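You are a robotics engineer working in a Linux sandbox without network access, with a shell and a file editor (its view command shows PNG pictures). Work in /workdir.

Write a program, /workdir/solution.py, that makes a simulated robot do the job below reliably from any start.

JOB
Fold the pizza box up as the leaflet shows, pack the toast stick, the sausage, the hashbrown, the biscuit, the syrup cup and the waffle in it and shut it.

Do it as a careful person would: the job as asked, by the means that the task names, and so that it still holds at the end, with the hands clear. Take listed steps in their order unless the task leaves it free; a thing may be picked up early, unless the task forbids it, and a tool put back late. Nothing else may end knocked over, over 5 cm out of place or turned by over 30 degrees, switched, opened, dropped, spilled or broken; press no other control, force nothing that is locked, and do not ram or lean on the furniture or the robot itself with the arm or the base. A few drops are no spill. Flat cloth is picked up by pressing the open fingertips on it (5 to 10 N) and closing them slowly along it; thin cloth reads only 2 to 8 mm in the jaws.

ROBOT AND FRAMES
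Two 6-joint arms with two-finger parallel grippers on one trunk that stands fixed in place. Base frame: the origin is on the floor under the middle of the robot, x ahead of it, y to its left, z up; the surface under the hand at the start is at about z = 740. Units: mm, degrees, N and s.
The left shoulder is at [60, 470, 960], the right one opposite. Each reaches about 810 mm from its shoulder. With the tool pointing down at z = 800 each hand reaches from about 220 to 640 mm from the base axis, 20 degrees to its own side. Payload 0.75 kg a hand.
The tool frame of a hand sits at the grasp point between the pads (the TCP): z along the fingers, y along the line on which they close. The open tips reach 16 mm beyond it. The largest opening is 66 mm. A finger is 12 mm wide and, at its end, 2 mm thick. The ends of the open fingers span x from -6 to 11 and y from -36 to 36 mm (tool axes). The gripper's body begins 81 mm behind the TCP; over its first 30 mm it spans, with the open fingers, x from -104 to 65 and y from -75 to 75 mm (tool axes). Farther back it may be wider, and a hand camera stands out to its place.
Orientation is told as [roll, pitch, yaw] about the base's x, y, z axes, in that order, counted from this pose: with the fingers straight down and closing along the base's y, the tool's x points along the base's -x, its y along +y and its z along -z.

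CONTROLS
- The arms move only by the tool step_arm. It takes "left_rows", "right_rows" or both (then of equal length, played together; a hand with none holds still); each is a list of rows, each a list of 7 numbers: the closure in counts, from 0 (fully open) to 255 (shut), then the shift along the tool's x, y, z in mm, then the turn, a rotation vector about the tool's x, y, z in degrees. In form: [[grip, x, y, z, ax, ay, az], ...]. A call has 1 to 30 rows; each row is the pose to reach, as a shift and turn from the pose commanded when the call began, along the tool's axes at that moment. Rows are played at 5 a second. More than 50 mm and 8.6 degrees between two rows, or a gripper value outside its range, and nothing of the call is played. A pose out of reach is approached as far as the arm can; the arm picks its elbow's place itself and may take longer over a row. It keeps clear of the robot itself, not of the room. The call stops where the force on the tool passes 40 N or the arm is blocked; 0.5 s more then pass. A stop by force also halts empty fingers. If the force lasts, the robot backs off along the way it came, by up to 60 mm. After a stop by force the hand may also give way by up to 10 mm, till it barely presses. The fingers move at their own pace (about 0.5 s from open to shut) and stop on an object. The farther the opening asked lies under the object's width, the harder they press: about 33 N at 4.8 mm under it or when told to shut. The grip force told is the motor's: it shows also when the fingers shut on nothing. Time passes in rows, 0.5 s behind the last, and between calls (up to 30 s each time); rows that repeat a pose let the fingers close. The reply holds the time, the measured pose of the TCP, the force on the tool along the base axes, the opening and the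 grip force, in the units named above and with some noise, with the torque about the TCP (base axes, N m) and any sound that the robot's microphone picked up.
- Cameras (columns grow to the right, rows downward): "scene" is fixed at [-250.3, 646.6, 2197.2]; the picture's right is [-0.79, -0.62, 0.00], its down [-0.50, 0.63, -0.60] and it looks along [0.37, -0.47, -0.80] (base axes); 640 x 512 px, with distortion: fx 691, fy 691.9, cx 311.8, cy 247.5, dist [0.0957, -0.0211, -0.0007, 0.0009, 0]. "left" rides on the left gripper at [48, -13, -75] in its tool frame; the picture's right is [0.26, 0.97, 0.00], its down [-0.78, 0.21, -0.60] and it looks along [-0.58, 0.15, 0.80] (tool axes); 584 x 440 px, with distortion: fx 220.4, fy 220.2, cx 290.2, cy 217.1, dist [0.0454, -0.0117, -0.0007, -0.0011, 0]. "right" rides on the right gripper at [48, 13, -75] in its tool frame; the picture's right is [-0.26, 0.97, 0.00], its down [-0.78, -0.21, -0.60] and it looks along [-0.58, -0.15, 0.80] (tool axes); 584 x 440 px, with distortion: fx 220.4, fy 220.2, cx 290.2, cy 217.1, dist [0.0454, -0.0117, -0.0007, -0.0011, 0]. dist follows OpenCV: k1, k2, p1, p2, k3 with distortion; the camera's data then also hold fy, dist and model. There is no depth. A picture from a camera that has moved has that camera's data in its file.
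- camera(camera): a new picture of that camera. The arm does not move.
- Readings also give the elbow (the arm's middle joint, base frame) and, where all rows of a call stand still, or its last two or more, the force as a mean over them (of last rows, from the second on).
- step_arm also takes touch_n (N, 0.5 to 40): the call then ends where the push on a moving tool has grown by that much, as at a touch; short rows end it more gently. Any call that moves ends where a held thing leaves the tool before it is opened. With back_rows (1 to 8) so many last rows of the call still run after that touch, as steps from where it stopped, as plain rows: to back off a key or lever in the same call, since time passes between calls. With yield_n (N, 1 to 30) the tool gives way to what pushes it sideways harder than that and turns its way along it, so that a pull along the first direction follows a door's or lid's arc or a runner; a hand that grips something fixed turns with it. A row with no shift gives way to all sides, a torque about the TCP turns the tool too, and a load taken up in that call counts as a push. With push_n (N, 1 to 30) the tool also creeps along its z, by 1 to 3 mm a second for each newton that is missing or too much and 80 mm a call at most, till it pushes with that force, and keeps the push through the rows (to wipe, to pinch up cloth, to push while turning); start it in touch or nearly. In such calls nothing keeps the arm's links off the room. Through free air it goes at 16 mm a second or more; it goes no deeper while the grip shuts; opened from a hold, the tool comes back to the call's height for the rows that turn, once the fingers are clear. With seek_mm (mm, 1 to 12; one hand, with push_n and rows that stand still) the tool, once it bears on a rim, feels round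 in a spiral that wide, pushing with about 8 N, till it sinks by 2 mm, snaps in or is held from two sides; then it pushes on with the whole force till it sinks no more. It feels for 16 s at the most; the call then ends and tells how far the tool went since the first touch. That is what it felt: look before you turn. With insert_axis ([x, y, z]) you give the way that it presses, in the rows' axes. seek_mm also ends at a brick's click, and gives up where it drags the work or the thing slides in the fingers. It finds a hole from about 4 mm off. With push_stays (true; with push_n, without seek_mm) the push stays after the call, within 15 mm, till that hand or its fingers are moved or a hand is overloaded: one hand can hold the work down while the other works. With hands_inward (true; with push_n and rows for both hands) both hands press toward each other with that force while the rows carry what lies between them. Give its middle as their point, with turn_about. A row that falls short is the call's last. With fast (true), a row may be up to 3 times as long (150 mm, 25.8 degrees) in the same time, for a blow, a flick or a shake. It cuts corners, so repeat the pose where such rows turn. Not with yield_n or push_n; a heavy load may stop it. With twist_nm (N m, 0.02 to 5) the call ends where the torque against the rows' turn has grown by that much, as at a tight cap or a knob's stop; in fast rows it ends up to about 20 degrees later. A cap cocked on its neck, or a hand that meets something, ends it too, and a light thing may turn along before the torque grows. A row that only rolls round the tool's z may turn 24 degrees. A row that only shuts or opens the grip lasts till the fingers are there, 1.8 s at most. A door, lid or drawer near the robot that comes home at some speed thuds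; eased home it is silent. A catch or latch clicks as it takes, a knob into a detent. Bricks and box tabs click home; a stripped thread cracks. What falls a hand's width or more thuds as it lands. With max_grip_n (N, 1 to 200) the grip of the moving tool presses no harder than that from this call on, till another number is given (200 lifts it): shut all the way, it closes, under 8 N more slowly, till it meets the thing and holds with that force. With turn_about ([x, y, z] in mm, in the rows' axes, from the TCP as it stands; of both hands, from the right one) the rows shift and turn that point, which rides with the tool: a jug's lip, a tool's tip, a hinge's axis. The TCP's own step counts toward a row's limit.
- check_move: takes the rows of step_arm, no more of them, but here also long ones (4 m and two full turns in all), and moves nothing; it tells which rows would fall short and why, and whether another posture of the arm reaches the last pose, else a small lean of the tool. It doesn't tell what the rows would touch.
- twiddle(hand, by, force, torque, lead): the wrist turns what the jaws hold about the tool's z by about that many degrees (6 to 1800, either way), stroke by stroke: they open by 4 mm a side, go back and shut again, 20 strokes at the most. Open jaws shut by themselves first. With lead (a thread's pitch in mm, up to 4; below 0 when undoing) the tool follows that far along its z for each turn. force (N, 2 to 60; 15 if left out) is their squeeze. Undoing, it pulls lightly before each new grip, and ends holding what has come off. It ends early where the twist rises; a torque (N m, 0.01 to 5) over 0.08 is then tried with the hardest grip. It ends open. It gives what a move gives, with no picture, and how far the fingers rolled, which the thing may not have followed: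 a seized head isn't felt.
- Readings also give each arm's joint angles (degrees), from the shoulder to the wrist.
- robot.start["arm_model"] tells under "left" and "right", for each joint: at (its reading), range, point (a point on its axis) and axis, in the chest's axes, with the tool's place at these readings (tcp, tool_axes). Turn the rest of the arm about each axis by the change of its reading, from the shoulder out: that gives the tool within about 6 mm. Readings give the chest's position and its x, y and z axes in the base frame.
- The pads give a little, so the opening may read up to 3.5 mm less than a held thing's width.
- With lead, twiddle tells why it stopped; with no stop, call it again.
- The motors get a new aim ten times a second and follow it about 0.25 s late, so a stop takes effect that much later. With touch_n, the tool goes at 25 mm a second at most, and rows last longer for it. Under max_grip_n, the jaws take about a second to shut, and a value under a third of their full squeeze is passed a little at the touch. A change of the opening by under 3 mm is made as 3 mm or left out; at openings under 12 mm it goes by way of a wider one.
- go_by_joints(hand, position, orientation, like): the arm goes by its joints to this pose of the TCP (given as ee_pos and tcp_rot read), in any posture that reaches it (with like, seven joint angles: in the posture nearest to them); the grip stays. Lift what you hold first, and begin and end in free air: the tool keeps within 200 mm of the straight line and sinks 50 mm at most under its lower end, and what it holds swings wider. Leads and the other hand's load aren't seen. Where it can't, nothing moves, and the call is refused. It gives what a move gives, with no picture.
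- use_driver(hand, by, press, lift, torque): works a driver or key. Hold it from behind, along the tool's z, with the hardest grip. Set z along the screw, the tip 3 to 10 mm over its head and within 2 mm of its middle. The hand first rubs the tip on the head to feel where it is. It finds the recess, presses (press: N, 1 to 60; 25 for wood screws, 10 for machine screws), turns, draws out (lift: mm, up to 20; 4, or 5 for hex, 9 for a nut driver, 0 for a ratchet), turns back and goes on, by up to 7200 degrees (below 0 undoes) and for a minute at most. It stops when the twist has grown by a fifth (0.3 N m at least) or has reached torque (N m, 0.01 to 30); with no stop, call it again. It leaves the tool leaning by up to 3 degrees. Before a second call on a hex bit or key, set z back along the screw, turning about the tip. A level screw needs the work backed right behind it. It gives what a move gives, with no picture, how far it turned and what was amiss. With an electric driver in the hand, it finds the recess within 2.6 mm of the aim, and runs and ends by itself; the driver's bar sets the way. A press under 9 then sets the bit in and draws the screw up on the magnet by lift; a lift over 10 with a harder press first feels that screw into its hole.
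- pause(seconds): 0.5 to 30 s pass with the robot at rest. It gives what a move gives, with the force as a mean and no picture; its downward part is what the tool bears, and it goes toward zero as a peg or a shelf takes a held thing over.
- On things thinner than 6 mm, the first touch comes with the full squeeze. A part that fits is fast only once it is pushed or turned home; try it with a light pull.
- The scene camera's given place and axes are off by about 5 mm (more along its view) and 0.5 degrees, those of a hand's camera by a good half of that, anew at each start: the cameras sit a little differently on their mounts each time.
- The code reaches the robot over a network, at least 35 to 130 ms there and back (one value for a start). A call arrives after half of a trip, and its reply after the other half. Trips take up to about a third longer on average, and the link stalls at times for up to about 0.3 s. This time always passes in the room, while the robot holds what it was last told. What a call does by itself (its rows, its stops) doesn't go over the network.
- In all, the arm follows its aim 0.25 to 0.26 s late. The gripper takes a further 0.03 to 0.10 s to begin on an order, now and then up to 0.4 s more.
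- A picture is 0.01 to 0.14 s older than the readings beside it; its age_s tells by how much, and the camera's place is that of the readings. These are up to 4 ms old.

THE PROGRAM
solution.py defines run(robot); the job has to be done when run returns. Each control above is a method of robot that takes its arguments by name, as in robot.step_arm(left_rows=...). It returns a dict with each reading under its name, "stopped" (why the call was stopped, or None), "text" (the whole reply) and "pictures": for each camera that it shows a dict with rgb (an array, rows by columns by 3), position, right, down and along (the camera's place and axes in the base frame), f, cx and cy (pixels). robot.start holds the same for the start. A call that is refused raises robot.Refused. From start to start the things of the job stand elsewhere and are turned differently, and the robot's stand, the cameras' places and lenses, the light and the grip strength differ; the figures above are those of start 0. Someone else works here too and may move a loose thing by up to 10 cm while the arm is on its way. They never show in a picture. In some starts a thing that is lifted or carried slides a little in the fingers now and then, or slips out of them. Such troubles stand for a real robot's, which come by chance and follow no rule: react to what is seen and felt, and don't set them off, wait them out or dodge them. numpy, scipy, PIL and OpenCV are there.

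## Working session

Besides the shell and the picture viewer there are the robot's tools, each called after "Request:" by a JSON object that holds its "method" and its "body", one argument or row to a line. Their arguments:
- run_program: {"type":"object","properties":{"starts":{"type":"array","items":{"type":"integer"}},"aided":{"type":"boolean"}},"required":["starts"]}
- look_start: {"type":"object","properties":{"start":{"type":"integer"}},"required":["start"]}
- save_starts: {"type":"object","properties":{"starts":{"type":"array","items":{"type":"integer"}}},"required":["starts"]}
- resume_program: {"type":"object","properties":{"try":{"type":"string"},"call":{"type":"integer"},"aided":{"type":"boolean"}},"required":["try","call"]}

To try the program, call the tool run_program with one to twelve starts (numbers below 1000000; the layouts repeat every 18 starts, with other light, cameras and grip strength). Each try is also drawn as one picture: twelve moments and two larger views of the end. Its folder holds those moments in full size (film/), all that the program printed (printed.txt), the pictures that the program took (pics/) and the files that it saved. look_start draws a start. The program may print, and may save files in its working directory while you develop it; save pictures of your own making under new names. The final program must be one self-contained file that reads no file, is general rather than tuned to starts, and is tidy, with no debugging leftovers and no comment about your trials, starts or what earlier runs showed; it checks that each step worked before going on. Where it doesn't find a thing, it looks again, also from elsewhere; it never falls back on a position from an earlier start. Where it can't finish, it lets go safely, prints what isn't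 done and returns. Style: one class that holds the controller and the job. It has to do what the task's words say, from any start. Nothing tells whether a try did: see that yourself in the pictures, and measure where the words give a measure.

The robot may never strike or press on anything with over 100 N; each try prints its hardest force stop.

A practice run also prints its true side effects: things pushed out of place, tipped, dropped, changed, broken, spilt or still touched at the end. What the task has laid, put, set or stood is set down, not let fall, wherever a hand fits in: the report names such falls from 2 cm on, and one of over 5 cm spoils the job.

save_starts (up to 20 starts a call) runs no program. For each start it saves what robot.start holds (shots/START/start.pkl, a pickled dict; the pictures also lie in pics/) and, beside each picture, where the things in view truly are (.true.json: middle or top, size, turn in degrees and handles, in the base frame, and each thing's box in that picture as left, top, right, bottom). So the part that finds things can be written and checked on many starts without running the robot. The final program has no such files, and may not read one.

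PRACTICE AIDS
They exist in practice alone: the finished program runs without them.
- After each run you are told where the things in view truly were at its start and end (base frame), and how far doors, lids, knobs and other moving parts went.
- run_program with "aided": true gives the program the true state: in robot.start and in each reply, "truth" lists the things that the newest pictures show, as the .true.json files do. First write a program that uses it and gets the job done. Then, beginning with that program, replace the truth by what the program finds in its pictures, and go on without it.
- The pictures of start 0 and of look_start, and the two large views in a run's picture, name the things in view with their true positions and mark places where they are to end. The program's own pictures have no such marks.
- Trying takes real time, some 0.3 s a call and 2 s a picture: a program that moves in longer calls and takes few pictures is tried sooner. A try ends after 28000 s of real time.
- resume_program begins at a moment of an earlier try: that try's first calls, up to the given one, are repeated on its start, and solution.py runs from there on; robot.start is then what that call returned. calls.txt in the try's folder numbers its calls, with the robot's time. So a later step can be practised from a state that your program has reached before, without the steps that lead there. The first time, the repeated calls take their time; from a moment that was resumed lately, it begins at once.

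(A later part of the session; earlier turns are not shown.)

```bash
cd /workdir; cat src/e_walls.py
```

```text
    # ------------------------------------------------------------------ the front wall

    def outside(self, sense, slant, y, z, lean, width):
        """The left hand's pose with its outer fingertip there, leaning out over the front wall and along it."""
        axes = turn(self.way(-lean, 0, 0)) @ turn(self.way(0, -slant, 0))
        across, along = axes @ self.way(0, 1, 0), axes @ -Z
        return (self.at(0, y, z) - across * width / 2,
                np.array([np.cross(across * sense, along), across * sense, along]).T, width)

    def holding_floor(self, height=0.0):
        """The right hand's pose with both fingertips on the back of the floor."""
        return self.at(0, -62, CARD + 1.5 + height), self.tool((0, 0.4, -1), (-1, 0, 0)), 56.0

    def front_cost(self, spot):
        """The cost of working on the front wall with the left hand, while the right one holds the floor."""
        wall = spot(0, 101.5)
        ahead, toward = spot(0, 102.5) - wall, SHOULDER["left"][:2] - wall
        reach = np.linalg.norm(toward, axis=1)
        bearing = np.degrees(np.arctan2(ahead[:, 0] * toward[:, 1] - ahead[:, 1] * toward[:, 0], (ahead * toward).sum(1)))
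        return (0.4 * excess(reach - 540) + 2 * excess(reach - 690) + 1.2 * excess(np.abs(bearing - 35) - 8)
                + 2 * excess(BEAM + 105 - np.minimum(wall[:, 0], spot(0, -100)[:, 0] + 10))
                + 3 * excess(15 - on_map(self.room, spot(0, 175))) + 3 * excess(25 - on_map(self.support, spot(0, 165))))

    def survey_left(self):
        """Learns how the left hand and its camera sit, from views of the box's front."""
        toward = (self.at(0, 100, 0) - SHOULDER["left"]) * [1, 1, 0]
        out, pictures = unit(toward), []
        for back, side, lean, yaw, height in ((150, 0, 10, 0, 170), (110, 50, 30, 60, 160), (110, -10, 30, -60, 160),
                                              (50, 20, 38, -90, 150), (50, 20, 38, 90, 150)):
            tip = SHOULDER["left"] + out * min(np.linalg.norm(toward) - back, 560 + 3.3 * lean) + np.cross(Z, out) * side
            tool = turn(np.cross(out, Z) * lean) @ turn(Z * (np.degrees(np.arctan2(out[1], out[0])) + yaw)) @ DOWN
            self.travel("left", vec(max(tip[0], BEAM + 130), tip[1], TABLE + height), tool, height=0)
            pictures.append(self.shoot("left"))
        self.calibrate(pictures)

    def fold_front(self):
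        """The left hand raises the front wall and bends the inner wall over the ears, while the right one holds the floor."""
        raised = int(self.state[FOLD["front"]] > 35)

        def arc(radius, angle):
            a = np.radians(angle)
            return 101.5 + radius * np.cos(a), 1.5 + radius * np.sin(a), np.interp(angle, [15, 85], [33 + 21 * raised, 54]), OPEN

        rise = [arc(*place) for place in ((49, 16), (48, 32), (47, 46), (45, 60), (44, 72), (43, 82), (42, 88))][raised:]
        way_in = [(y, z, *rise[0][2:]) for y, z in (
            ((185, 70), (165, 48)) if raised else ((200, 85), (204, 38), (191, 24), (178, 11)))]

        def cost(sense, slant):
            steps = way_in + [(160, 1, 33, OPEN)] * (not raised) + rise + [(103, 40, 52, 20), (150, 80, 50, 50)]
            return (self.strain("left", [self.outside(sense, slant, *step) for step in steps])
                    + abs(slant) / 2 + excess(BEAM + 105 + 1.7 * slant - self.at(0, 100, 0)[0]) / 2)

        sense, slant = min(product((1, -1), range(-16, 25, 4)), key=lambda way: cost(*way))
        self.log("front", sense, slant, cost(sense, slant))
        if cost(sense, slant) == np.inf:
            raise Failed("the left hand can't reach the front wall")

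        def outside(y, z, lean, width):
            return self.outside(sense, slant, y, z + self.table_felt, lean, width)

        def fingertip():
            """The outer fingertip's y and z."""
            return self.local(self.fingertips("left", sense)[1])[1:] - [0, self.table_felt]

        def go(step, inward=0.0, down=0.0, speed=4):
            self.state[BOX][:2] = (self.pose("right")[0] - held)[:2]
            self.move("left", (*outside(*step), self.way(0, -inward, -down)), speed=speed)
            self.tell(f"go {np.round(step)} {fingertip()}", "left")

        self.travel("left", *outside(*way_in[0]))
        with suppress(Failed):
            self.look("left")
        self.travel("right", *self.holding_floor(12))
        self.settle("right")
        self.press("right", self.holding_floor(), 18)
        held = self.pose("right")[0] - self.at(0, 0, 0)
        self.move("left", outside(*way_in[1]), speed=14)
        self.settle("left")
        if not raised:
            self.move("left", *[outside(*step) for step in way_in[2:]], speed=7)
            self.slip_under(outside, fingertip)
        for step in rise:
            go(step)
            self.strive("left")
        self.effort["left"][:] = 0
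        for y in (101, 98, 95, 92):
            go((y, *rise[-1][1:]), 5)
            if vec(*self.reading["left_contact_force"]) @ self.way(0, 1, 0) > 5.5:
                break
        else:
            raise Failed("the front wall isn't up")
        for name, angle in (("front", 52), ("top", 20), ("inner", 66)):
            self.assume(name, angle, 9)
        wall = fingertip()[0]
        self.squeeze, down = 15.0, 0.0
        for width in (OPEN, 54, 45, 37, 30, 24, 20):
            go((wall, 41, 52, width), 4, down, speed=2)
            down = np.clip(down + 0.7 * (fingertip()[1] - 41) + 1.5, 0, 12)
        if self.opening("left") > 34 or abs(fingertip()[0] - wall) > 9:
            raise Failed("the inner wall doesn't bend over")
        self.latch_front(outside, fingertip)

    def slip_under(self, outside, fingertip):
        """Brings the outer fingertip under the front wall. A wall that lies flat is first lifted by its edge."""
        def arc(radius, angle):
            return outside(101.5 + radius * np.cos(np.radians(angle)), 1.5 + radius * np.sin(np.radians(angle)), 33, OPEN)

        def radius():
            return np.linalg.norm(fingertip() - [101.5, 1.5])

        self.press("left", outside(173, 1.2, 33, OPEN), 7)
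        if abs(fingertip()[1] - 1.2) > 14:
            raise Failed("the left hand doesn't get down beside the front wall")
        self.table_felt += fingertip()[1] - 1.2
        edge = 163
        for _ in range(4):
            self.move("left", outside(edge + 8, 2.2, 33, OPEN), speed=4)
            for y in np.arange(edge + 2, edge - 17, -3.0):
                self.move("left", (*outside(y, 1.7, 33, OPEN), -Z), speed=3)
                self.tell(f"feel {y} {fingertip()}", "left")
                if fingertip()[0] > y + 3.5:
                    break
            else:
                return
            edge = fingertip()[0]
            for angles in ((0, 2, 4, 7), (10, 13), (16, 19), (23, 28, 33), (38, 43, 48)):
                held = radius()
                if held < edge - 101.5 - 5:
                    break
                self.move("left", *[(*arc(held, a), turn(self.way(a, 0, 0)) @ self.way(0, -9, 2)) for a in angles], speed=5)
                self.tell(f"lift {fingertip()}", "left")
                top = angles[-1]
            self.move("left", *[arc(edge - 101.5 + 8, a) for a in np.linspace(top, 6, 4)], speed=6)
        raise Failed("the front wall doesn't come up")

    def latch_front(self, outside, fingertip):
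        """The right hand pushes the inner wall's foot to the slots; the left one presses it down till its tabs click.

        The left hand holds the wall near its top: a hold lower down would tip the box over.
        """
        wall = fingertip()[0]

        def pushing(y, z):
            return self.pushing(-X, 0, fingertip()[0] - 103 + y, z, 42, 44.0)

        def push(foot, outward, down):
            self.play({"right": self.track("right", [(*pushing(*foot), self.way(0, outward, -outward / 3))], 4, least=3),
                       "left": self.track("left", [(*outside(wall, 41, 52, 20), self.way(0, -3 - outward, -down))], 4, least=3)})
            self.tell(f"push {foot} {outward}"); self.tell(f"press {down} {fingertip()}", "left")

        self.clicks = 0
        self.move("left", (*outside(wall, 41, 52, 20), self.way(0, -3, -11)))
        self.mark("clamped")
        self.move("right", self.holding_floor(4), speed=3)
        self.move("right", self.holding_floor(70), pushing(56, 84), speed=14)
        self.settle("right", tries=2)
        for foot, outward in (((58, 58), 0), ((60, 40), 1), ((68, 30), 3), ((77, 23), 5), ((85, 19), 7), ((93, 17), 7)):
            push(foot, outward, 10)
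        self.squeeze = 200.0
        for outward in (7, 10, 13):
            for down in range(12, 46, 3):
                push((93, 17), outward, down)
                if self.clicks or np.linalg.norm(self.reading["left_contact_force"]) > 31:
                    break
            self.call("pause", seconds=3 if self.clicks else HOLD)
            push((93, 17), outward, 8)
            if self.clicks:
                break
        push((78, 22), 0, 4)
        self.move("right", pushing(26, 62), speed=14)
        y, z = fingertip()
        self.move("left", outside(y + 2, z, 52, 29), outside(y + 5, z, 52, 45), speed=1.5)
        self.tell("loose", "left")
        self.move("left", outside(150, 80, 50, 50), speed=12)
        if not self.clicks:
            raise Failed("the front wall's tabs aren't in their slots")

    # ------------------------------------------------------------------ the lid

    def lid_pose(self, back, lid):
        """The lid's rotation and shift with the back wall and the lid folded that far."""
        state = self.state.copy()
        state[LID] = back, lid
        return panel_poses(state)["lid"]

    def back_cost(self, spot):
        """The cost of holding the tray with the left hand while the right one works on the lid."""
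        reach = np.linalg.norm(spot(0, 20) - SHOULDER["left"][:2], axis=1)
        return (0.3 * excess(reach - 580) + 2 * excess(reach - 690) + 2 * excess(BEAM + 110 - spot(0, 20)[:, 0])
                + 3 * excess(90 - on_map(self.support, spot(0, 0)))
                + self.upright_cost(spot(88, -80), 0) + self.upright_cost(spot(-88, -80), 90)
                + np.minimum(*(self.upright_cost(spot(s * 92, 65), 90) + self.upright_cost(spot(s * 92, -330), 80)
                               for s in (1, -1))))

    def pin_tray(self):
        """The left hand presses both fingertips on the floor or, where it can't reach that, on the front wall's top."""
        def pose(sense, place, lean, yaw, height=0.0):
            return (self.at(*place) + Z * height,
                    turn(Z * yaw) @ turn(self.way(-lean, 0, 0)) @ self.tool(-Z, X * sense), OPEN)

        def cost(way):
            strain = self.strain("left", [pose(*way, 70), pose(*way)])
            if strain == np.inf:
                return strain
            middles, radii = arm_balls("left", inverse("left", *pose(*way)[:2]), OPEN)
            gap = min(clearance(middles[6:], radii[6:], walls), (middles[:, 2] - radii)[12:].min() - TABLE - 22)
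            return strain + 3 * excess(9 - gap) + abs(way[3]) / 10 + way[1][1] / 5 + 1.6 * way[1][2]

        walls = self.solids(["front", "inner", *SIDES])
        way = min([*product((1, -1), product((-20, 0, 20), (22, 34, 46), [CARD + 2]), (22, 30, 38), range(-30, 31, 10)),
                   *product((1, -1), [(0, 98, 58)], (25, 35, 45), (-5, 0, 5))], key=cost)
        self.log("pin tray", way)
        self.travel("left", *pose(*way, 12))
        self.settle("left")
        self.press("left", pose(*way), 20 if way[1][2] < 10 else 12)
        return partial(pose, *way)

    def tuck_ear(self, side):
        """Squeezes a back ear toward its side wall, so that it no longer sticks out over the back wall."""
        s = SIDES[side]

        def pose(sense, angle, radius, height=0.0):
            cos, sin = np.cos(np.radians(angle)), np.sin(np.radians(angle))
            behind = self.at(s * (96.5 - radius * sin + 3 * cos), -98 - radius * cos - 3 * sin, 12 + height)
            outside = self.at(s * np.interp(angle, [80, 160], [120, 108]), -57, 12 + height)
            return self.spanning(behind + unit(outside - behind) * min(np.linalg.norm(outside - behind), OPEN),
                                 behind, -Z, sense)

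        sweep = ((45, 24), (80, 27), (110, 31), (135, 35), (163, 38))
        pose = partial(pose, min((1, -1), key=lambda sense: self.strain("right", [pose(sense, *step) for step in sweep])))
        self.travel("right", *pose(*sweep[0], 55))
        self.settle("right")
        self.move("right", pose(*sweep[0]), speed=9)
        self.peek("behind ear")
        self.squeeze = 15.0
        self.move("right", *[pose(*step) for step in sweep[1:]], speed=5)
        self.peek("tucked")
        self.call("pause", seconds=HOLD)
        self.move("right", *[pose(*step) for step in sweep[-2:0:-1]], speed=8)
        self.move("right", pose(*sweep[1], 60), speed=20)
        self.peek("ear free")
        self.state[FOLD[side + " back ear"]] = 92

    def raise_back(self):
        """Takes a wing between the fingers and bends first the back wall and then the lid, so that the lid stays up."""
        def pose(s, sense, back, lid, width=0.0, height=0.0):
            rotation, shift = self.lid_pose(back, lid)
            return (rotation @ vec(s * 90.5, -262, 22 + height) + shift,
                    rotation @ turn(X * 45) @ turn(Y * -3 * s) @ turn(Z * 90 * sense) @ DOWN, width)

        start = self.state[LID]
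        up = list(np.linspace(start + [8, 3], (86, 3), 9))
        over = list(np.linspace(up[-1], (34, 58), 6)[1:])
        way = min(product((1, -1), (1, -1)), key=lambda way: self.strain(
            "right", [pose(*way, *angles) for angles in [start] + up + over]))
        self.log("wing", way, self.strain("right", [pose(*way, *angles) for angles in [start] + up + over]))
        pose = partial(pose, *way)
        self.travel("right", *pose(*start, 40, 45))
        self.settle("right")
        self.move("right", pose(*start, 40), speed=12)
        self.squeeze = 14.0
        self.grip("right", 0, rows=5)
        self.peek("wing held")
        if not 0.8 < self.opening() < 5:
            raise Failed("the wing isn't between the fingers")
        self.expect_lid(35, 30)
        for swing in (up, over):
            for angles in swing:
                self.move("right", pose(*angles), speed=8)
                self.strive("right")
            self.call("pause", seconds=HOLD)
        self.move("right", pose(40, 40), pose(42, 26), speed=8)
        self.peek("lowered")
        self.grip("right", 30, rows=2)
        self.peek("let go")
        tip, tool, _ = pose(42, 26)
        self.move("right", (tip - tool[:, 2] * 70, tool), speed=15)
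        self.peek("lid free")

    def lid_angle(self):
        """How far the lid has turned from the table; it is shut at 180."""
        return self.state[FOLD["back"]] + self.state[FOLD["lid"]]

    def expect_lid(self, back, lid):
        self.state[LID] = back, lid
        self.forget(LID, [5, 15])
        self.forget(BOX, [6, 6, 2])

    def pushing(self, closing, yaw, y, z, lean, width=0.0):
        """A hand's pose with its tip there, leaning back from it and then turned by a yaw."""
        return self.at(0, y, z), turn(Z * yaw) @ turn(self.way(lean, 0, 0)) @ self.tool(-Z, closing), width

    def push_lid(self, speed, **poses):
        """Takes the lid one step on. It gives way easily, unless it is caught on something."""
        tracks = {hand: self.track(hand, [pose], speed) for hand, pose in poses.items()}
        rows = max(map(len, tracks.values()))
        self.play({hand: self.track(hand, [pose], speed, least=rows) for hand, pose in poses.items()})
        miss = np.linalg.norm(self.pose("right")[0] - poses["right"][0])
        self.peek(f"push {self.local(poses['right'][0])[1:]} miss {miss:.1f}", "left")
        if miss > 5 and np.linalg.norm(self.reading["right_contact_force"]) > 12:
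            raise Failed("the lid is caught")

    def shut_lid(self):
        """The right hand pushes the lid over and down, while the left one tucks the flap in behind the front wall.

        The push begins at the lid's crease and sets the back wall upright first: else the wings catch on the back ears.
        """
        rotation, shift = self.lid_pose(*self.state[LID])
        _, rear, top = self.local(rotation @ vec(0, -346, 0) + shift)
        arc = [(-101.5 - 66 * np.cos(np.radians(a)), 1.5 + 66 * np.sin(np.radians(a)), np.interp(a, [45, 92], [60, 42]))
               for a in np.linspace(np.clip(self.state[FOLD["back"]] + 10, 33, 70), 93, 6)]
        approach = [(min(rear, arc[0][0]) - 40, 80, arc[0][2]), (arc[0][0] - 22, arc[0][1] + 2, arc[0][2])]
        over = arc + [(-84, 77, 35), (-57, 88, 25)]
        down = [(-20, 93, 20), (-8, 84, 20), (1, 76, 20), (6, 69, 20), (8, 55, 20)]
        tuck = [(135, 140), (112, 135), (79, 108), (82, 86), (85, 68), (88, 66)]
        ways = [(closing, yaw) for closing in (Y, -Y) for yaw in range(-45, 16, 15)]
        pushing = partial(self.pushing, *min(ways, key=lambda way: abs(way[1]) / 2 + self.strain(
            "right", [self.pushing(*way, *step) for step in approach + over + down], alone=True)))
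        closing, yaw, lean = min(product((Y, -Y), range(-45, 46, 15), (-48, -40)), key=lambda way: abs(way[1]) / 3 + way[2] + self.strain(
            "left", [self.pushing(*way[:2], *place, way[2]) for place in tuck + [(105, 32)]], alone=True))
        guiding = partial(self.pushing, closing, yaw, lean=lean)
        self.log("shut", pushing.args, closing, yaw, lean, self.lid_angle(), self.strain("right", [pushing(*step) for step in approach + over + down], alone=True), self.strain("left", [guiding(*place) for place in tuck + [(105, 32)]], alone=True))
        self.squeeze = 10.0
        self.travel("left", *guiding(*tuck[0]))
        self.move("left", guiding(130, 60), guiding(116, 32), speed=14)
        self.settle("left")
        self.move("left", guiding(106, 32), speed=4)
        self.travel("right", *pushing(*approach[0]), height=TABLE + min(top, 200) + 40)
        self.move("right", pushing(*approach[1]), speed=10)
        self.settle("right", tries=2)
        self.peek("behind", "left")
        self.expect_lid(80, 60)
        for step in over:
            self.push_lid(6, right=pushing(*step))
        self.move("left", guiding(135, 45), guiding(*tuck[0]), guiding(*tuck[1]), speed=14)
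        self.push_lid(4, right=pushing(*down[0]))
        for hand in HANDS:
            self.settle(hand, tries=2)
        self.snap("left", "before")
        self.move("left", guiding(*tuck[2]), speed=4)
        self.settle("left", tries=2)
        self.snap("left", "tucked"); self.tell("tucked", "left")
        for step, place in zip(down[1:], tuck[3:]):
            self.push_lid(3, right=pushing(*step), left=guiding(*place))
            self.tell("guide", "left")
        self.snap("left", "in")
        self.move("left", guiding(110, 76), guiding(140, 110), speed=8)
        self.peek("left off", "left")
        self.press("right", pushing(*down[-1]), 6)
        self.peek("pressed", "left")
        self.call("pause", seconds=HOLD)
        self.move("right", pushing(8, 70, 20), speed=3)
        self.peek("eased", "left")
        self.move("right", pushing(-20, 160, 20), speed=15)
        self.peek("released", "left")
        self.expect_lid(88, 91)
```

```bash
cd /workdir; cat src/f_food.py src/x_job.py
```

```text
    # ------------------------------------------------------------------ finding the foods

    def solids(self, panels=CREASES, foods=()):
        """These panels and foods as slabs: axes, middles, sizes and corner radii."""
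        poses, slabs = panel_poses(self.state), []
        for name in panels:
            low, high = np.min(PANELS[name][3], 0), np.max(PANELS[name][3], 0)
            rotation, shift = poses[name]
            slabs.append((rotation, rotation @ vec(*(low + high) / 2, CARD / 2) + shift, vec(*high - low, CARD), 0))
        for name in foods:
            pose, (size, corner, *_) = self.things[name], THINGS[name]
            slabs.append((turn(Z * pose[3]), pose[:3] + Z * size[2] / 2, size, corner))
        return [np.array(part, float) for part in zip(*slabs)]

    def ground(self, place):
        """The height of what lies under a place: the box's floor, the board or the table."""
        if np.abs(self.local(vec(*place[:2], 0))[:2]).max() < 98:
            return TABLE + CARD
        board, size = self.things["board"], THINGS["board"].size
        return TABLE + size[2] * (outline_distance((vec(*place[:2], 0) - board[:3]) @ turn(Z * board[3]), size, 0) < 0)

    @staticmethod
    def colours(rgb, blur):
        """A picture's redness, yellowness and brightness."""
        red, green, blue = cv2.split(np.log(cv2.GaussianBlur(rgb.astype(np.float32), (0, 0), blur) + 8))
        return np.stack([red - green, green - blue, green], -1)

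    def match(self, name, picture, near, span):
        """The best match, within a span of a place, of a thing that lies at that place's height: score and pose."""
        (size, corner, tint, grain, glares), wood = THINGS[name], self.wood[picture["name"]]
        scale = 5.0 if name == "board" else 2.5 if span > 200 else 1.25
        half = int(np.hypot(*size[:2]) / 2 / scale) + 5
        origin = near[:2] - span - half * scale
        view = self.top_view(picture, near[2] + size[2] - (9 if name == "sausage" else 2), origin,
                             [2 * (span + half * scale)] * 2, scale)
        colours = np.minimum(self.colours(view, 1.6 / scale) - wood, VIVID)

        def likeness(colour, spread):
            return np.exp(-0.5 * (((colours - np.minimum(colour, VIVID)) / spread) ** 2).sum(-1))

        alike = (np.max([likeness(glazed(tint, wood, glare), (0.075, 0.2, 0.45)) for glare in glares], 0)
                 * (1 - likeness(0, (0.06, 0.09, 0.3))))
        rough = np.abs(self.colours(view, 1.2 / scale) - self.colours(view, 4 / scale))[..., 2]
        rough = cv2.GaussianBlur(rough, (0, 0), 6 / scale)[half:-half, half:-half]
        unlike = 0.25 * excess(np.abs(np.log((rough + 0.01) / (grain + 0.01))) - 0.45) * (name != "board")
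        grid = np.stack(np.meshgrid(*[np.arange(-half, half + 1) * scale] * 2, indexing="ij"), -1)
        best = (-np.inf,)
        for yaw in np.arange(0, symmetry(name), 3 if symmetry(name) > 15 else 15):
            distance = outline_distance(grid @ turn(Z * yaw)[:2, :2], size, corner)
            inside = np.clip(0.5 - distance / scale, 0, 1) * (distance > -28)
            rim = (distance > 1) & (distance < 5 + 2 * scale)
            score = cv2.matchTemplate(np.float32(alike), np.float32(inside / inside.sum() - rim / rim.sum()),
                                      cv2.TM_CCORR) - unlike
            row, column = np.unravel_index(score.argmax(), score.shape)
            best = max(best, (score.max(), yaw, row, column))
        score, yaw, row, column = best
        return score, vec(*origin + (vec(row, column) + half) * scale, near[2], yaw)

    def sight(self, name, picture, near, span):
        """Looks for a food in a picture, about a place; notes where it lies and tells whether it was seen."""
        score, pose = self.match(name, picture, vec(*near[:2], self.ground(near)), span)
        if pose[2] != self.ground(pose):
            score, pose = self.match(name, picture, vec(*pose[:2], self.ground(pose)), 25)
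        self.spotted(name, picture, score, pose)
        seen = score > max(0.2, *(self.match(other, picture, pose, 25)[0] for other in PACKING if other != name))
        if seen:
            self.things[name] = pose
        return seen

    def sight_closely(self, hand, name, near):
        """Looks for a food under a hand. Glare may hide it, so the hand also looks from a little aside."""
        tip, tool = forward(hand, self.aim[hand])
        inward = unit((SHOULDER[hand] - tip) * [1, 1, 0])
        for aside in (0 * Z, 45 * inward + 10 * Z, 25 * inward + 45 * np.cross(Z, inward) + 25 * Z):
            if aside.any():
                self.move(hand, (tip + aside, tool))
            if self.sight(name, self.shoot(hand), near, 125):
                return
        if not self.sight(name, self.shoot("scene"), near, 125):
            raise Failed(f"the {name} isn't where it was")

    def sight_tray(self, picture):
        """Finds the box as this picture's camera sees it."""
        self.forget(BOX, [6, 6, 2])
        self.observe(picture, least=30)

    def survey_foods(self, names):
        """Finds the board and these foods anywhere within reach: with the scene camera, else with the left hand's."""
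        for hand in HANDS:
            self.park(hand)
        picture, middle = self.shoot("scene"), vec(470, 60, TABLE)
        try:
            self.sight_tray(picture)
        except Failed:
            self.relocate()
            self.park("right")
        self.things["board"] = self.match("board", picture, middle, 370)[1]
        missing = [name for name in names if not self.sight(name, picture, middle, 450)]
        tray, board = self.at(0, 0, 0), self.things["board"][:3]
        for place in (tray, (tray + board) / 2, board):
            if missing:
                self.overlook(place)
                picture = self.shoot("left")
                missing = [name for name in missing if not self.sight(name, picture, place, 190)]
        if missing:
            raise Failed(f"the {missing[0]} can't be found")

    def overlook(self, place):
        """Brings the left hand's camera over a place, or as near to it as it gets."""
        radial = (place - SHOULDER["left"]) * [1, 1, 0]
        tip = SHOULDER["left"] + unit(radial) * np.clip(np.linalg.norm(radial) + 15, 330, 625)
        heading = np.degrees(np.arctan2(radial[1], radial[0]))
        self.travel("left", vec(max(tip[0], BEAM + 90), tip[1], TABLE + 150),
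                    turn(Z * heading) @ turn(Y * -16) @ DOWN, OPEN)

    # ------------------------------------------------------------------ packing

    @staticmethod
    def holding(name, pose, grip, height=0.0):
        """The hand's pose when it holds a food: turned about it, leaning along it and rolled across it."""
        (yaw, lean, roll), (_, width, thickness) = grip, THINGS[name].size
        tool = turn(Z * (pose[3] + yaw)) @ turn(X * roll) @ turn(Y * lean) @ DOWN
        lowest = 4 + abs(lean) / 14 + abs(tool[2, 1]) * width / 2
        return pose[:3] + Z * (thickness / 2 + height) + tool[:, 2] * (thickness / 2 - lowest) / -tool[2, 2], tool

    def grips(self, hand, name, pose, spare):
        """For each lean, a hand's cheapest grip on a food at a pose, with its cost. The jaws are that much
        wider than the food."""
        solids = self.solids(foods=[other for other in PACKING if other != name])
        width = THINGS[name].size[1]
        rolls = np.array([0, 1, -1] if symmetry(name) > 15 else [0]) * min(350 / width, 13)

        def cost(grip):
            tip, tool = self.holding(name, pose, grip)
            strain = self.strain(hand, [(tip, tool), (vec(*tip[:2], CARRY + 4), tool)], alone=True)
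            if strain == np.inf:
                return strain
            gap = clearance(*arm_balls(hand, inverse(hand, tip, tool), min(width + spare, OPEN)), solids)
            return strain / 2 + abs(grip[1]) / 4 + 35 * bool(grip[2]) + 6 * excess(2 - gap) + 15 * excess(-3 - gap)

        return {lean: min((cost(grip), grip) for grip in product(range(0, 360, symmetry(name)), [lean], rolls))
                for lean in (0, 12, -12, 22, -22, 32, -32, 40)}

    @staticmethod
    def core(name, pose):
        """Balls that fill a food at a pose: their middles and their radius."""
        length, width, height = THINGS[name].size
        return pose[:3] + Z * height / 2 + np.outer([-1, 0, 1], turn(Z * pose[3])[:, 0] * (length - width) / 2), width / 2

    def stopovers(self, name):
        """Free poses between the arms, where one can set a food down for the other."""
        length, width, _ = THINGS[name].size
        solids = self.solids(foods=[other for other in PACKING if other != name])
        places = sorted(product(range(280, 600, 30), range(-240, 241, 30)),
                        key=lambda place: max(np.hypot(*(place - SHOULDER[hand][:2])) for hand in HANDS))
        found = []
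        for place, yaw in product(places, range(0, symmetry(name), 45)):
            pose, axes = vec(*place, self.ground(place), yaw), turn(Z * yaw)
            corners = [pose[:3] + axes @ vec(a * (length / 2 + 4), b * (width / 2 + 14), 0) for a, b in product((1, -1), (1, -1))]
            firm = pose[2] > TABLE or min(on_map(self.room, np.array(corners)).min(), on_map(self.support, np.array(corners)).min() - 25) > 0
            if firm and all(self.ground(corner) == pose[2] for corner in corners) and clearance(*self.core(name, pose), solids) > 14:
                found.append(pose)
                if len(found) == 30:
                    break
        return found

    def slot(self, name):
        return vec(*self.at(*PACKING[name], CARD), self.state[BOX][2] + 90)

    def plan_transfer(self, name, waiting):
        """The cheapest way of bringing a food to its place, or to a stopover from which it can be brought there.
        There is none while another waiting food lies in that place."""
        def grips(pose, spare):
            return {hand: self.grips(hand, name, pose, spare) for hand in HANDS}

        def best(takes, puts, goal):
            return min((Transfer(cost + puts[hand][lean][0], name, hand, grip, puts[hand][lean][1], goal)
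                        for hand in HANDS for lean, (cost, grip) in takes[hand].items()), key=lambda plan: plan.cost)

        if any(clearance(*self.core(name, self.slot(name)), self.solids((), [other])) < 3 for other in waiting if other != name):
            return Transfer(np.inf, name, *[None] * 4)
        takes, puts = grips(self.things[name], 16), grips(self.slot(name), 7)
        plans = [best(takes, puts, self.slot(name))]
        if plans[0].cost > 40 + sum(min(cost for hand in HANDS for cost, _ in ways[hand].values()) for ways in (takes, puts)):
            for pose in self.stopovers(name):
                there = grips(pose, 16)
                first = best(takes, there, pose)
                plans.append(first._replace(cost=first.cost + 40 + best(there, puts, pose).cost))
        return min(plans, key=lambda plan: plan.cost)

    def next_transfer(self, names):
        """The plan for the first of these foods that is easy to pack, else for the easiest."""
        plans = []
        for name in names:
            plans.append(self.plan_transfer(name, names))
            if plans[-1].cost < 190:
                break
        plan = min(plans, key=lambda plan: plan.cost)
        if plan.cost == np.inf:
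            raise Failed(f"the {plan.name} is out of reach")
        return plan

    def pick_up(self, plan):
        """Takes a food, unless the hand's camera shows that it doesn't lie where the plan has it; tells which."""
        name, hand = plan.name, plan.hand
        expected, width = self.things[name], THINGS[name].size[1]
        tip, tool = self.holding(name, expected, plan.take)
        self.travel(hand, vec(*tip[:2], CARRY + 4), tool, OPEN, height=CARRY + 4)
        self.sight_closely(hand, name, expected)
        pose = self.things[name]
        pose[3] = expected[3] + wrap(pose[3] - expected[3], symmetry(name)) * (symmetry(name) > 15)
        holding = partial(self.holding, name, pose, plan.take)
        if np.linalg.norm(pose[:3] - expected[:3]) > 28 or abs(pose[3] - expected[3]) > 14 or not self.reaches(hand, *holding(), 1):
            return False
        self.move(hand, (*holding(45), min(width + 18, OPEN)), holding(26), speed=12)
        self.settle(hand)
        self.move(hand, holding(), speed=7)
        self.settle(hand, tries=2)
        self.squeeze = 4.0
        self.grip(hand, 0, rows=6)
        self.tell("gripped " + name, hand)
        if abs(self.opening(hand) - width) > 8:
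            raise Failed(f"the {name} isn't between the fingers")
        self.carrying = True
        return True

    def carry(self, hand, pose, name, grip):
        """Brings the food that a hand holds over a pose, sets it down there and rises."""
        holding = partial(self.holding, name, pose, grip)
        tip, tool = holding()
        self.travel(hand, vec(*tip[:2], CARRY), tool, height=CARRY)
        self.move(hand, holding(55), holding(30), speed=12)
        self.settle(hand)
        self.move(hand, holding(1.5), speed=6)
        self.settle(hand, tries=2)
        self.tell("lowered " + name, hand)
        self.carrying, self.things[name] = False, pose
        self.grip(hand, min(self.opening(hand) + 8, OPEN), rows=3)
        self.move(hand, holding(26), speed=7)
        self.move(hand, holding(55), (*holding(CARRY - pose[2]), OPEN), speed=15)

    def transfer(self, plan):
        """Carries a food to its place in the box or to a stopover, and sees where it has come to lie; tells
        whether it was set down. On trouble, a food that is still held goes back to where it came from."""
        _, name, hand, take, put, goal = plan
        if np.array_equal(goal, self.slot(name)):
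            tip, tool = self.holding(name, goal, put)
            self.travel(hand, vec(*tip[:2], CARRY + 25), tool, OPEN, height=CARRY + 25)
            with suppress(Failed):
                self.sight_tray(self.shoot(hand))
            goal = self.slot(name)
        if not self.pick_up(plan):
            return False
        origin = self.things[name]
        try:
            self.move(hand, self.holding(name, origin, take, 20), speed=7)
            self.carry(hand, goal, name, put)
        except Failed:
            if self.carrying and self.opening(hand) > THINGS[name].size[1] - 10:
                self.carry(hand, origin, name, take)
            raise
        finally:
            self.carrying = False
        self.sight_closely(hand, name, goal)
        return True

    def packed(self, name, tolerance):
        """Whether a food lies that near to its place, and clear of where the wings and the flap go."""
        pose, (size, corner, *_) = self.things[name], THINGS[name]
        axes = turn(Z * (pose[3] - self.state[BOX][2]))[:2, :2]
        extent = np.abs(axes) @ (vec(*size[:2]) / 2 - corner) + corner
        return (np.linalg.norm(pose[:2] - self.slot(name)[:2]) < tolerance
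                and np.all(np.abs(self.local(pose[:3])[:2] + [0, 8]) + extent < [84, 94]))

    def pack(self):
        """Packs the foods one by one. Before each, the box and the waiting foods are looked for anew."""
        tries, laid = dict.fromkeys(PACKING, 0), set()

        def waiting():
            return [name for name in PACKING if name not in laid or not self.packed(name, 10 if tries[name] < 4 else 25)]

        def pack_next():
            self.survey_foods(waiting())
            if waiting():
                plan = self.next_transfer(waiting())
                self.log("plan", round(plan.cost), plan.name, plan.hand, vec(*plan.take), vec(*plan.put), self.local(plan.goal[:3]))
                tries[plan.name] += 1
                laid.discard(plan.name)
                if self.transfer(plan):
                    laid.add(plan.name)
            if not waiting():
                self.park("right")
                self.overlook(self.at(0, 0, 0))
                picture = self.shoot("left")
                self.sight_tray(picture)
                for name in PACKING:
                    self.sight(name, picture, self.things[name], 30)

        while waiting():
            if max(tries[name] for name in waiting()) > 6:
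                raise Failed(f"the {max(waiting(), key=tries.get)} isn't packed")
            self.attempt(pack_next, tries=4)

    # ------------------------------------------------------------------ the job

    def get_ready(self):
        """Finds the blank and maps the table, from pictures with the arms in three places."""
        for hand in HANDS:
            self.anchor(hand)
        pictures = [self.shoot("scene")]
        for places in (dict(PARKED, right=ASIDE), PARKED):
            self.play({hand: self.track(hand, [(places[hand], DOWN)], 45) for hand in HANDS})
            pictures.append(self.shoot("scene"))
        _, self.state[BOX], best = max(((*self.find_blank(picture), picture) for picture in pictures), key=lambda found: found[0])
        self.forget(BOX, [15, 15, 3])
        self.learn_colours(pictures)
        self.observe(best)
        self.map_table(pictures)

    def survey_right(self):
        """Learns how the right hand and its camera sit, from views of the blank."""
        pictures = []
        for (x, y, z), along, yaw in (((-20, -300, 130), (0, 0, -1), 10), ((-20, -200, 130), (0, -0.3, -1), 80),
                                      ((-50, -60, 130), (0.3, 0, -1), 0), ((0, -60, 130), (0, 0.3, -1), -70),
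                                      ((-90, -120, 70), (0, 0, -1), 90)):
            tip = self.at(x, y, z)
            self.travel("right", tip + X * excess(BEAM + 110 - tip[0]), self.tool(along, turn(Z * yaw) @ Y), height=0)
            pictures.append(self.shoot("right"))
        self.calibrate(pictures)

    def fold_sides(self):
        self.fold_all(self.stand_up, self.crease_cost, [(side, along) for side in SIDES for along in (-60, 0, 65)])

    def fold_ears(self):
        self.relocate()
        self.fold_all(self.fold_ear, self.ear_cost, [
            (f"{side} {end} ear", (s, e)) for side, s in SIDES.items() for end, e in (("front", 1), ("back", -1))])

    def fold_front_wall(self):
        self.fold_all(self.stand_up, self.crease_cost, [("inner", 0)])
        self.attempt(self.close_front, tries=5)
        self.attempt(self.relocate, tries=2)

    def close_front(self):
        for side, s in SIDES.items():
            if side not in self.squared:
                self.make_room(lambda spot: self.upright_cost(spot(s * 99, -30), 90))
            if side not in self.squared:
                self.shift(side, self.state[BOX].copy())
                self.relocate()
        self.make_room(self.front_cost)
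        self.park("right")
        if "left" not in self.wood:
            self.survey_left()
        self.mark("ready")
        self.fold_front()
        for name, angle in TRAY.items():
            self.assume(name, angle, FIXED)

    def fold_wings(self):
        self.fold_all(self.stand_up, self.crease_cost,
                      [(side + " wing", along) for side in SIDES for along in (-225, -265, -305)])
        self.fold_all(self.stand_up, self.crease_cost, [("flap", 0)])

    def fold_back(self):
        self.make_room(self.back_cost)
        self.travel("right", self.at(0, -200, 150 + 130 * (self.lid_angle() > 15)), self.tool(-Z, Y))
        pinning = self.pin_tray()
        if self.lid_angle() < 15:
            for side in SIDES:
                self.tuck_ear(side)
        self.raise_back()
        self.move("left", pinning(8), speed=4)
        self.move("left", pinning(75), speed=20)
        self.relocate()
        if self.lid_angle() < 35:
            raise Failed("the lid doesn't stay up")

    def shut(self):
        self.park("right")
        self.shut_lid()
        self.relocate()
        if self.lid_angle() < 172:
            raise Failed("the lid doesn't stay shut")

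    def run(self):
        """Does the steps in turn; where one can't be done, says what is left."""
        steps = [("finding the blank", self.get_ready),
                 ("looking at the blank", partial(self.attempt, self.survey_right, tries=2)),
                 ("folding the side walls", self.fold_sides),
                 ("folding the ears", self.fold_ears),
                 ("folding the front wall", self.fold_front_wall),
                 ("folding the wings and the flap", self.fold_wings),
                 ("raising the back wall and the lid", partial(self.attempt, self.fold_back, tries=3)),
                 ("packing the foods", self.pack),
                 ("shutting the lid", partial(self.attempt, self.shut, tries=3))]
        for count, (_, step) in enumerate(steps):
            if count < getattr(self, "stage", 0): continue  # dev
            try:
                step()
                self.stage = count + 1; self.mark(f"stage{count + 1}")
            except (Failed, self.robot.Refused) as trouble:
                with suppress(Failed, self.robot.Refused):
                    self.let_go()
                print(f"Stopped because {trouble}. Not done: " + ", ".join(name for name, _ in steps[count:]) + ".")
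                return
        print("The box is folded, packed and shut.")
```

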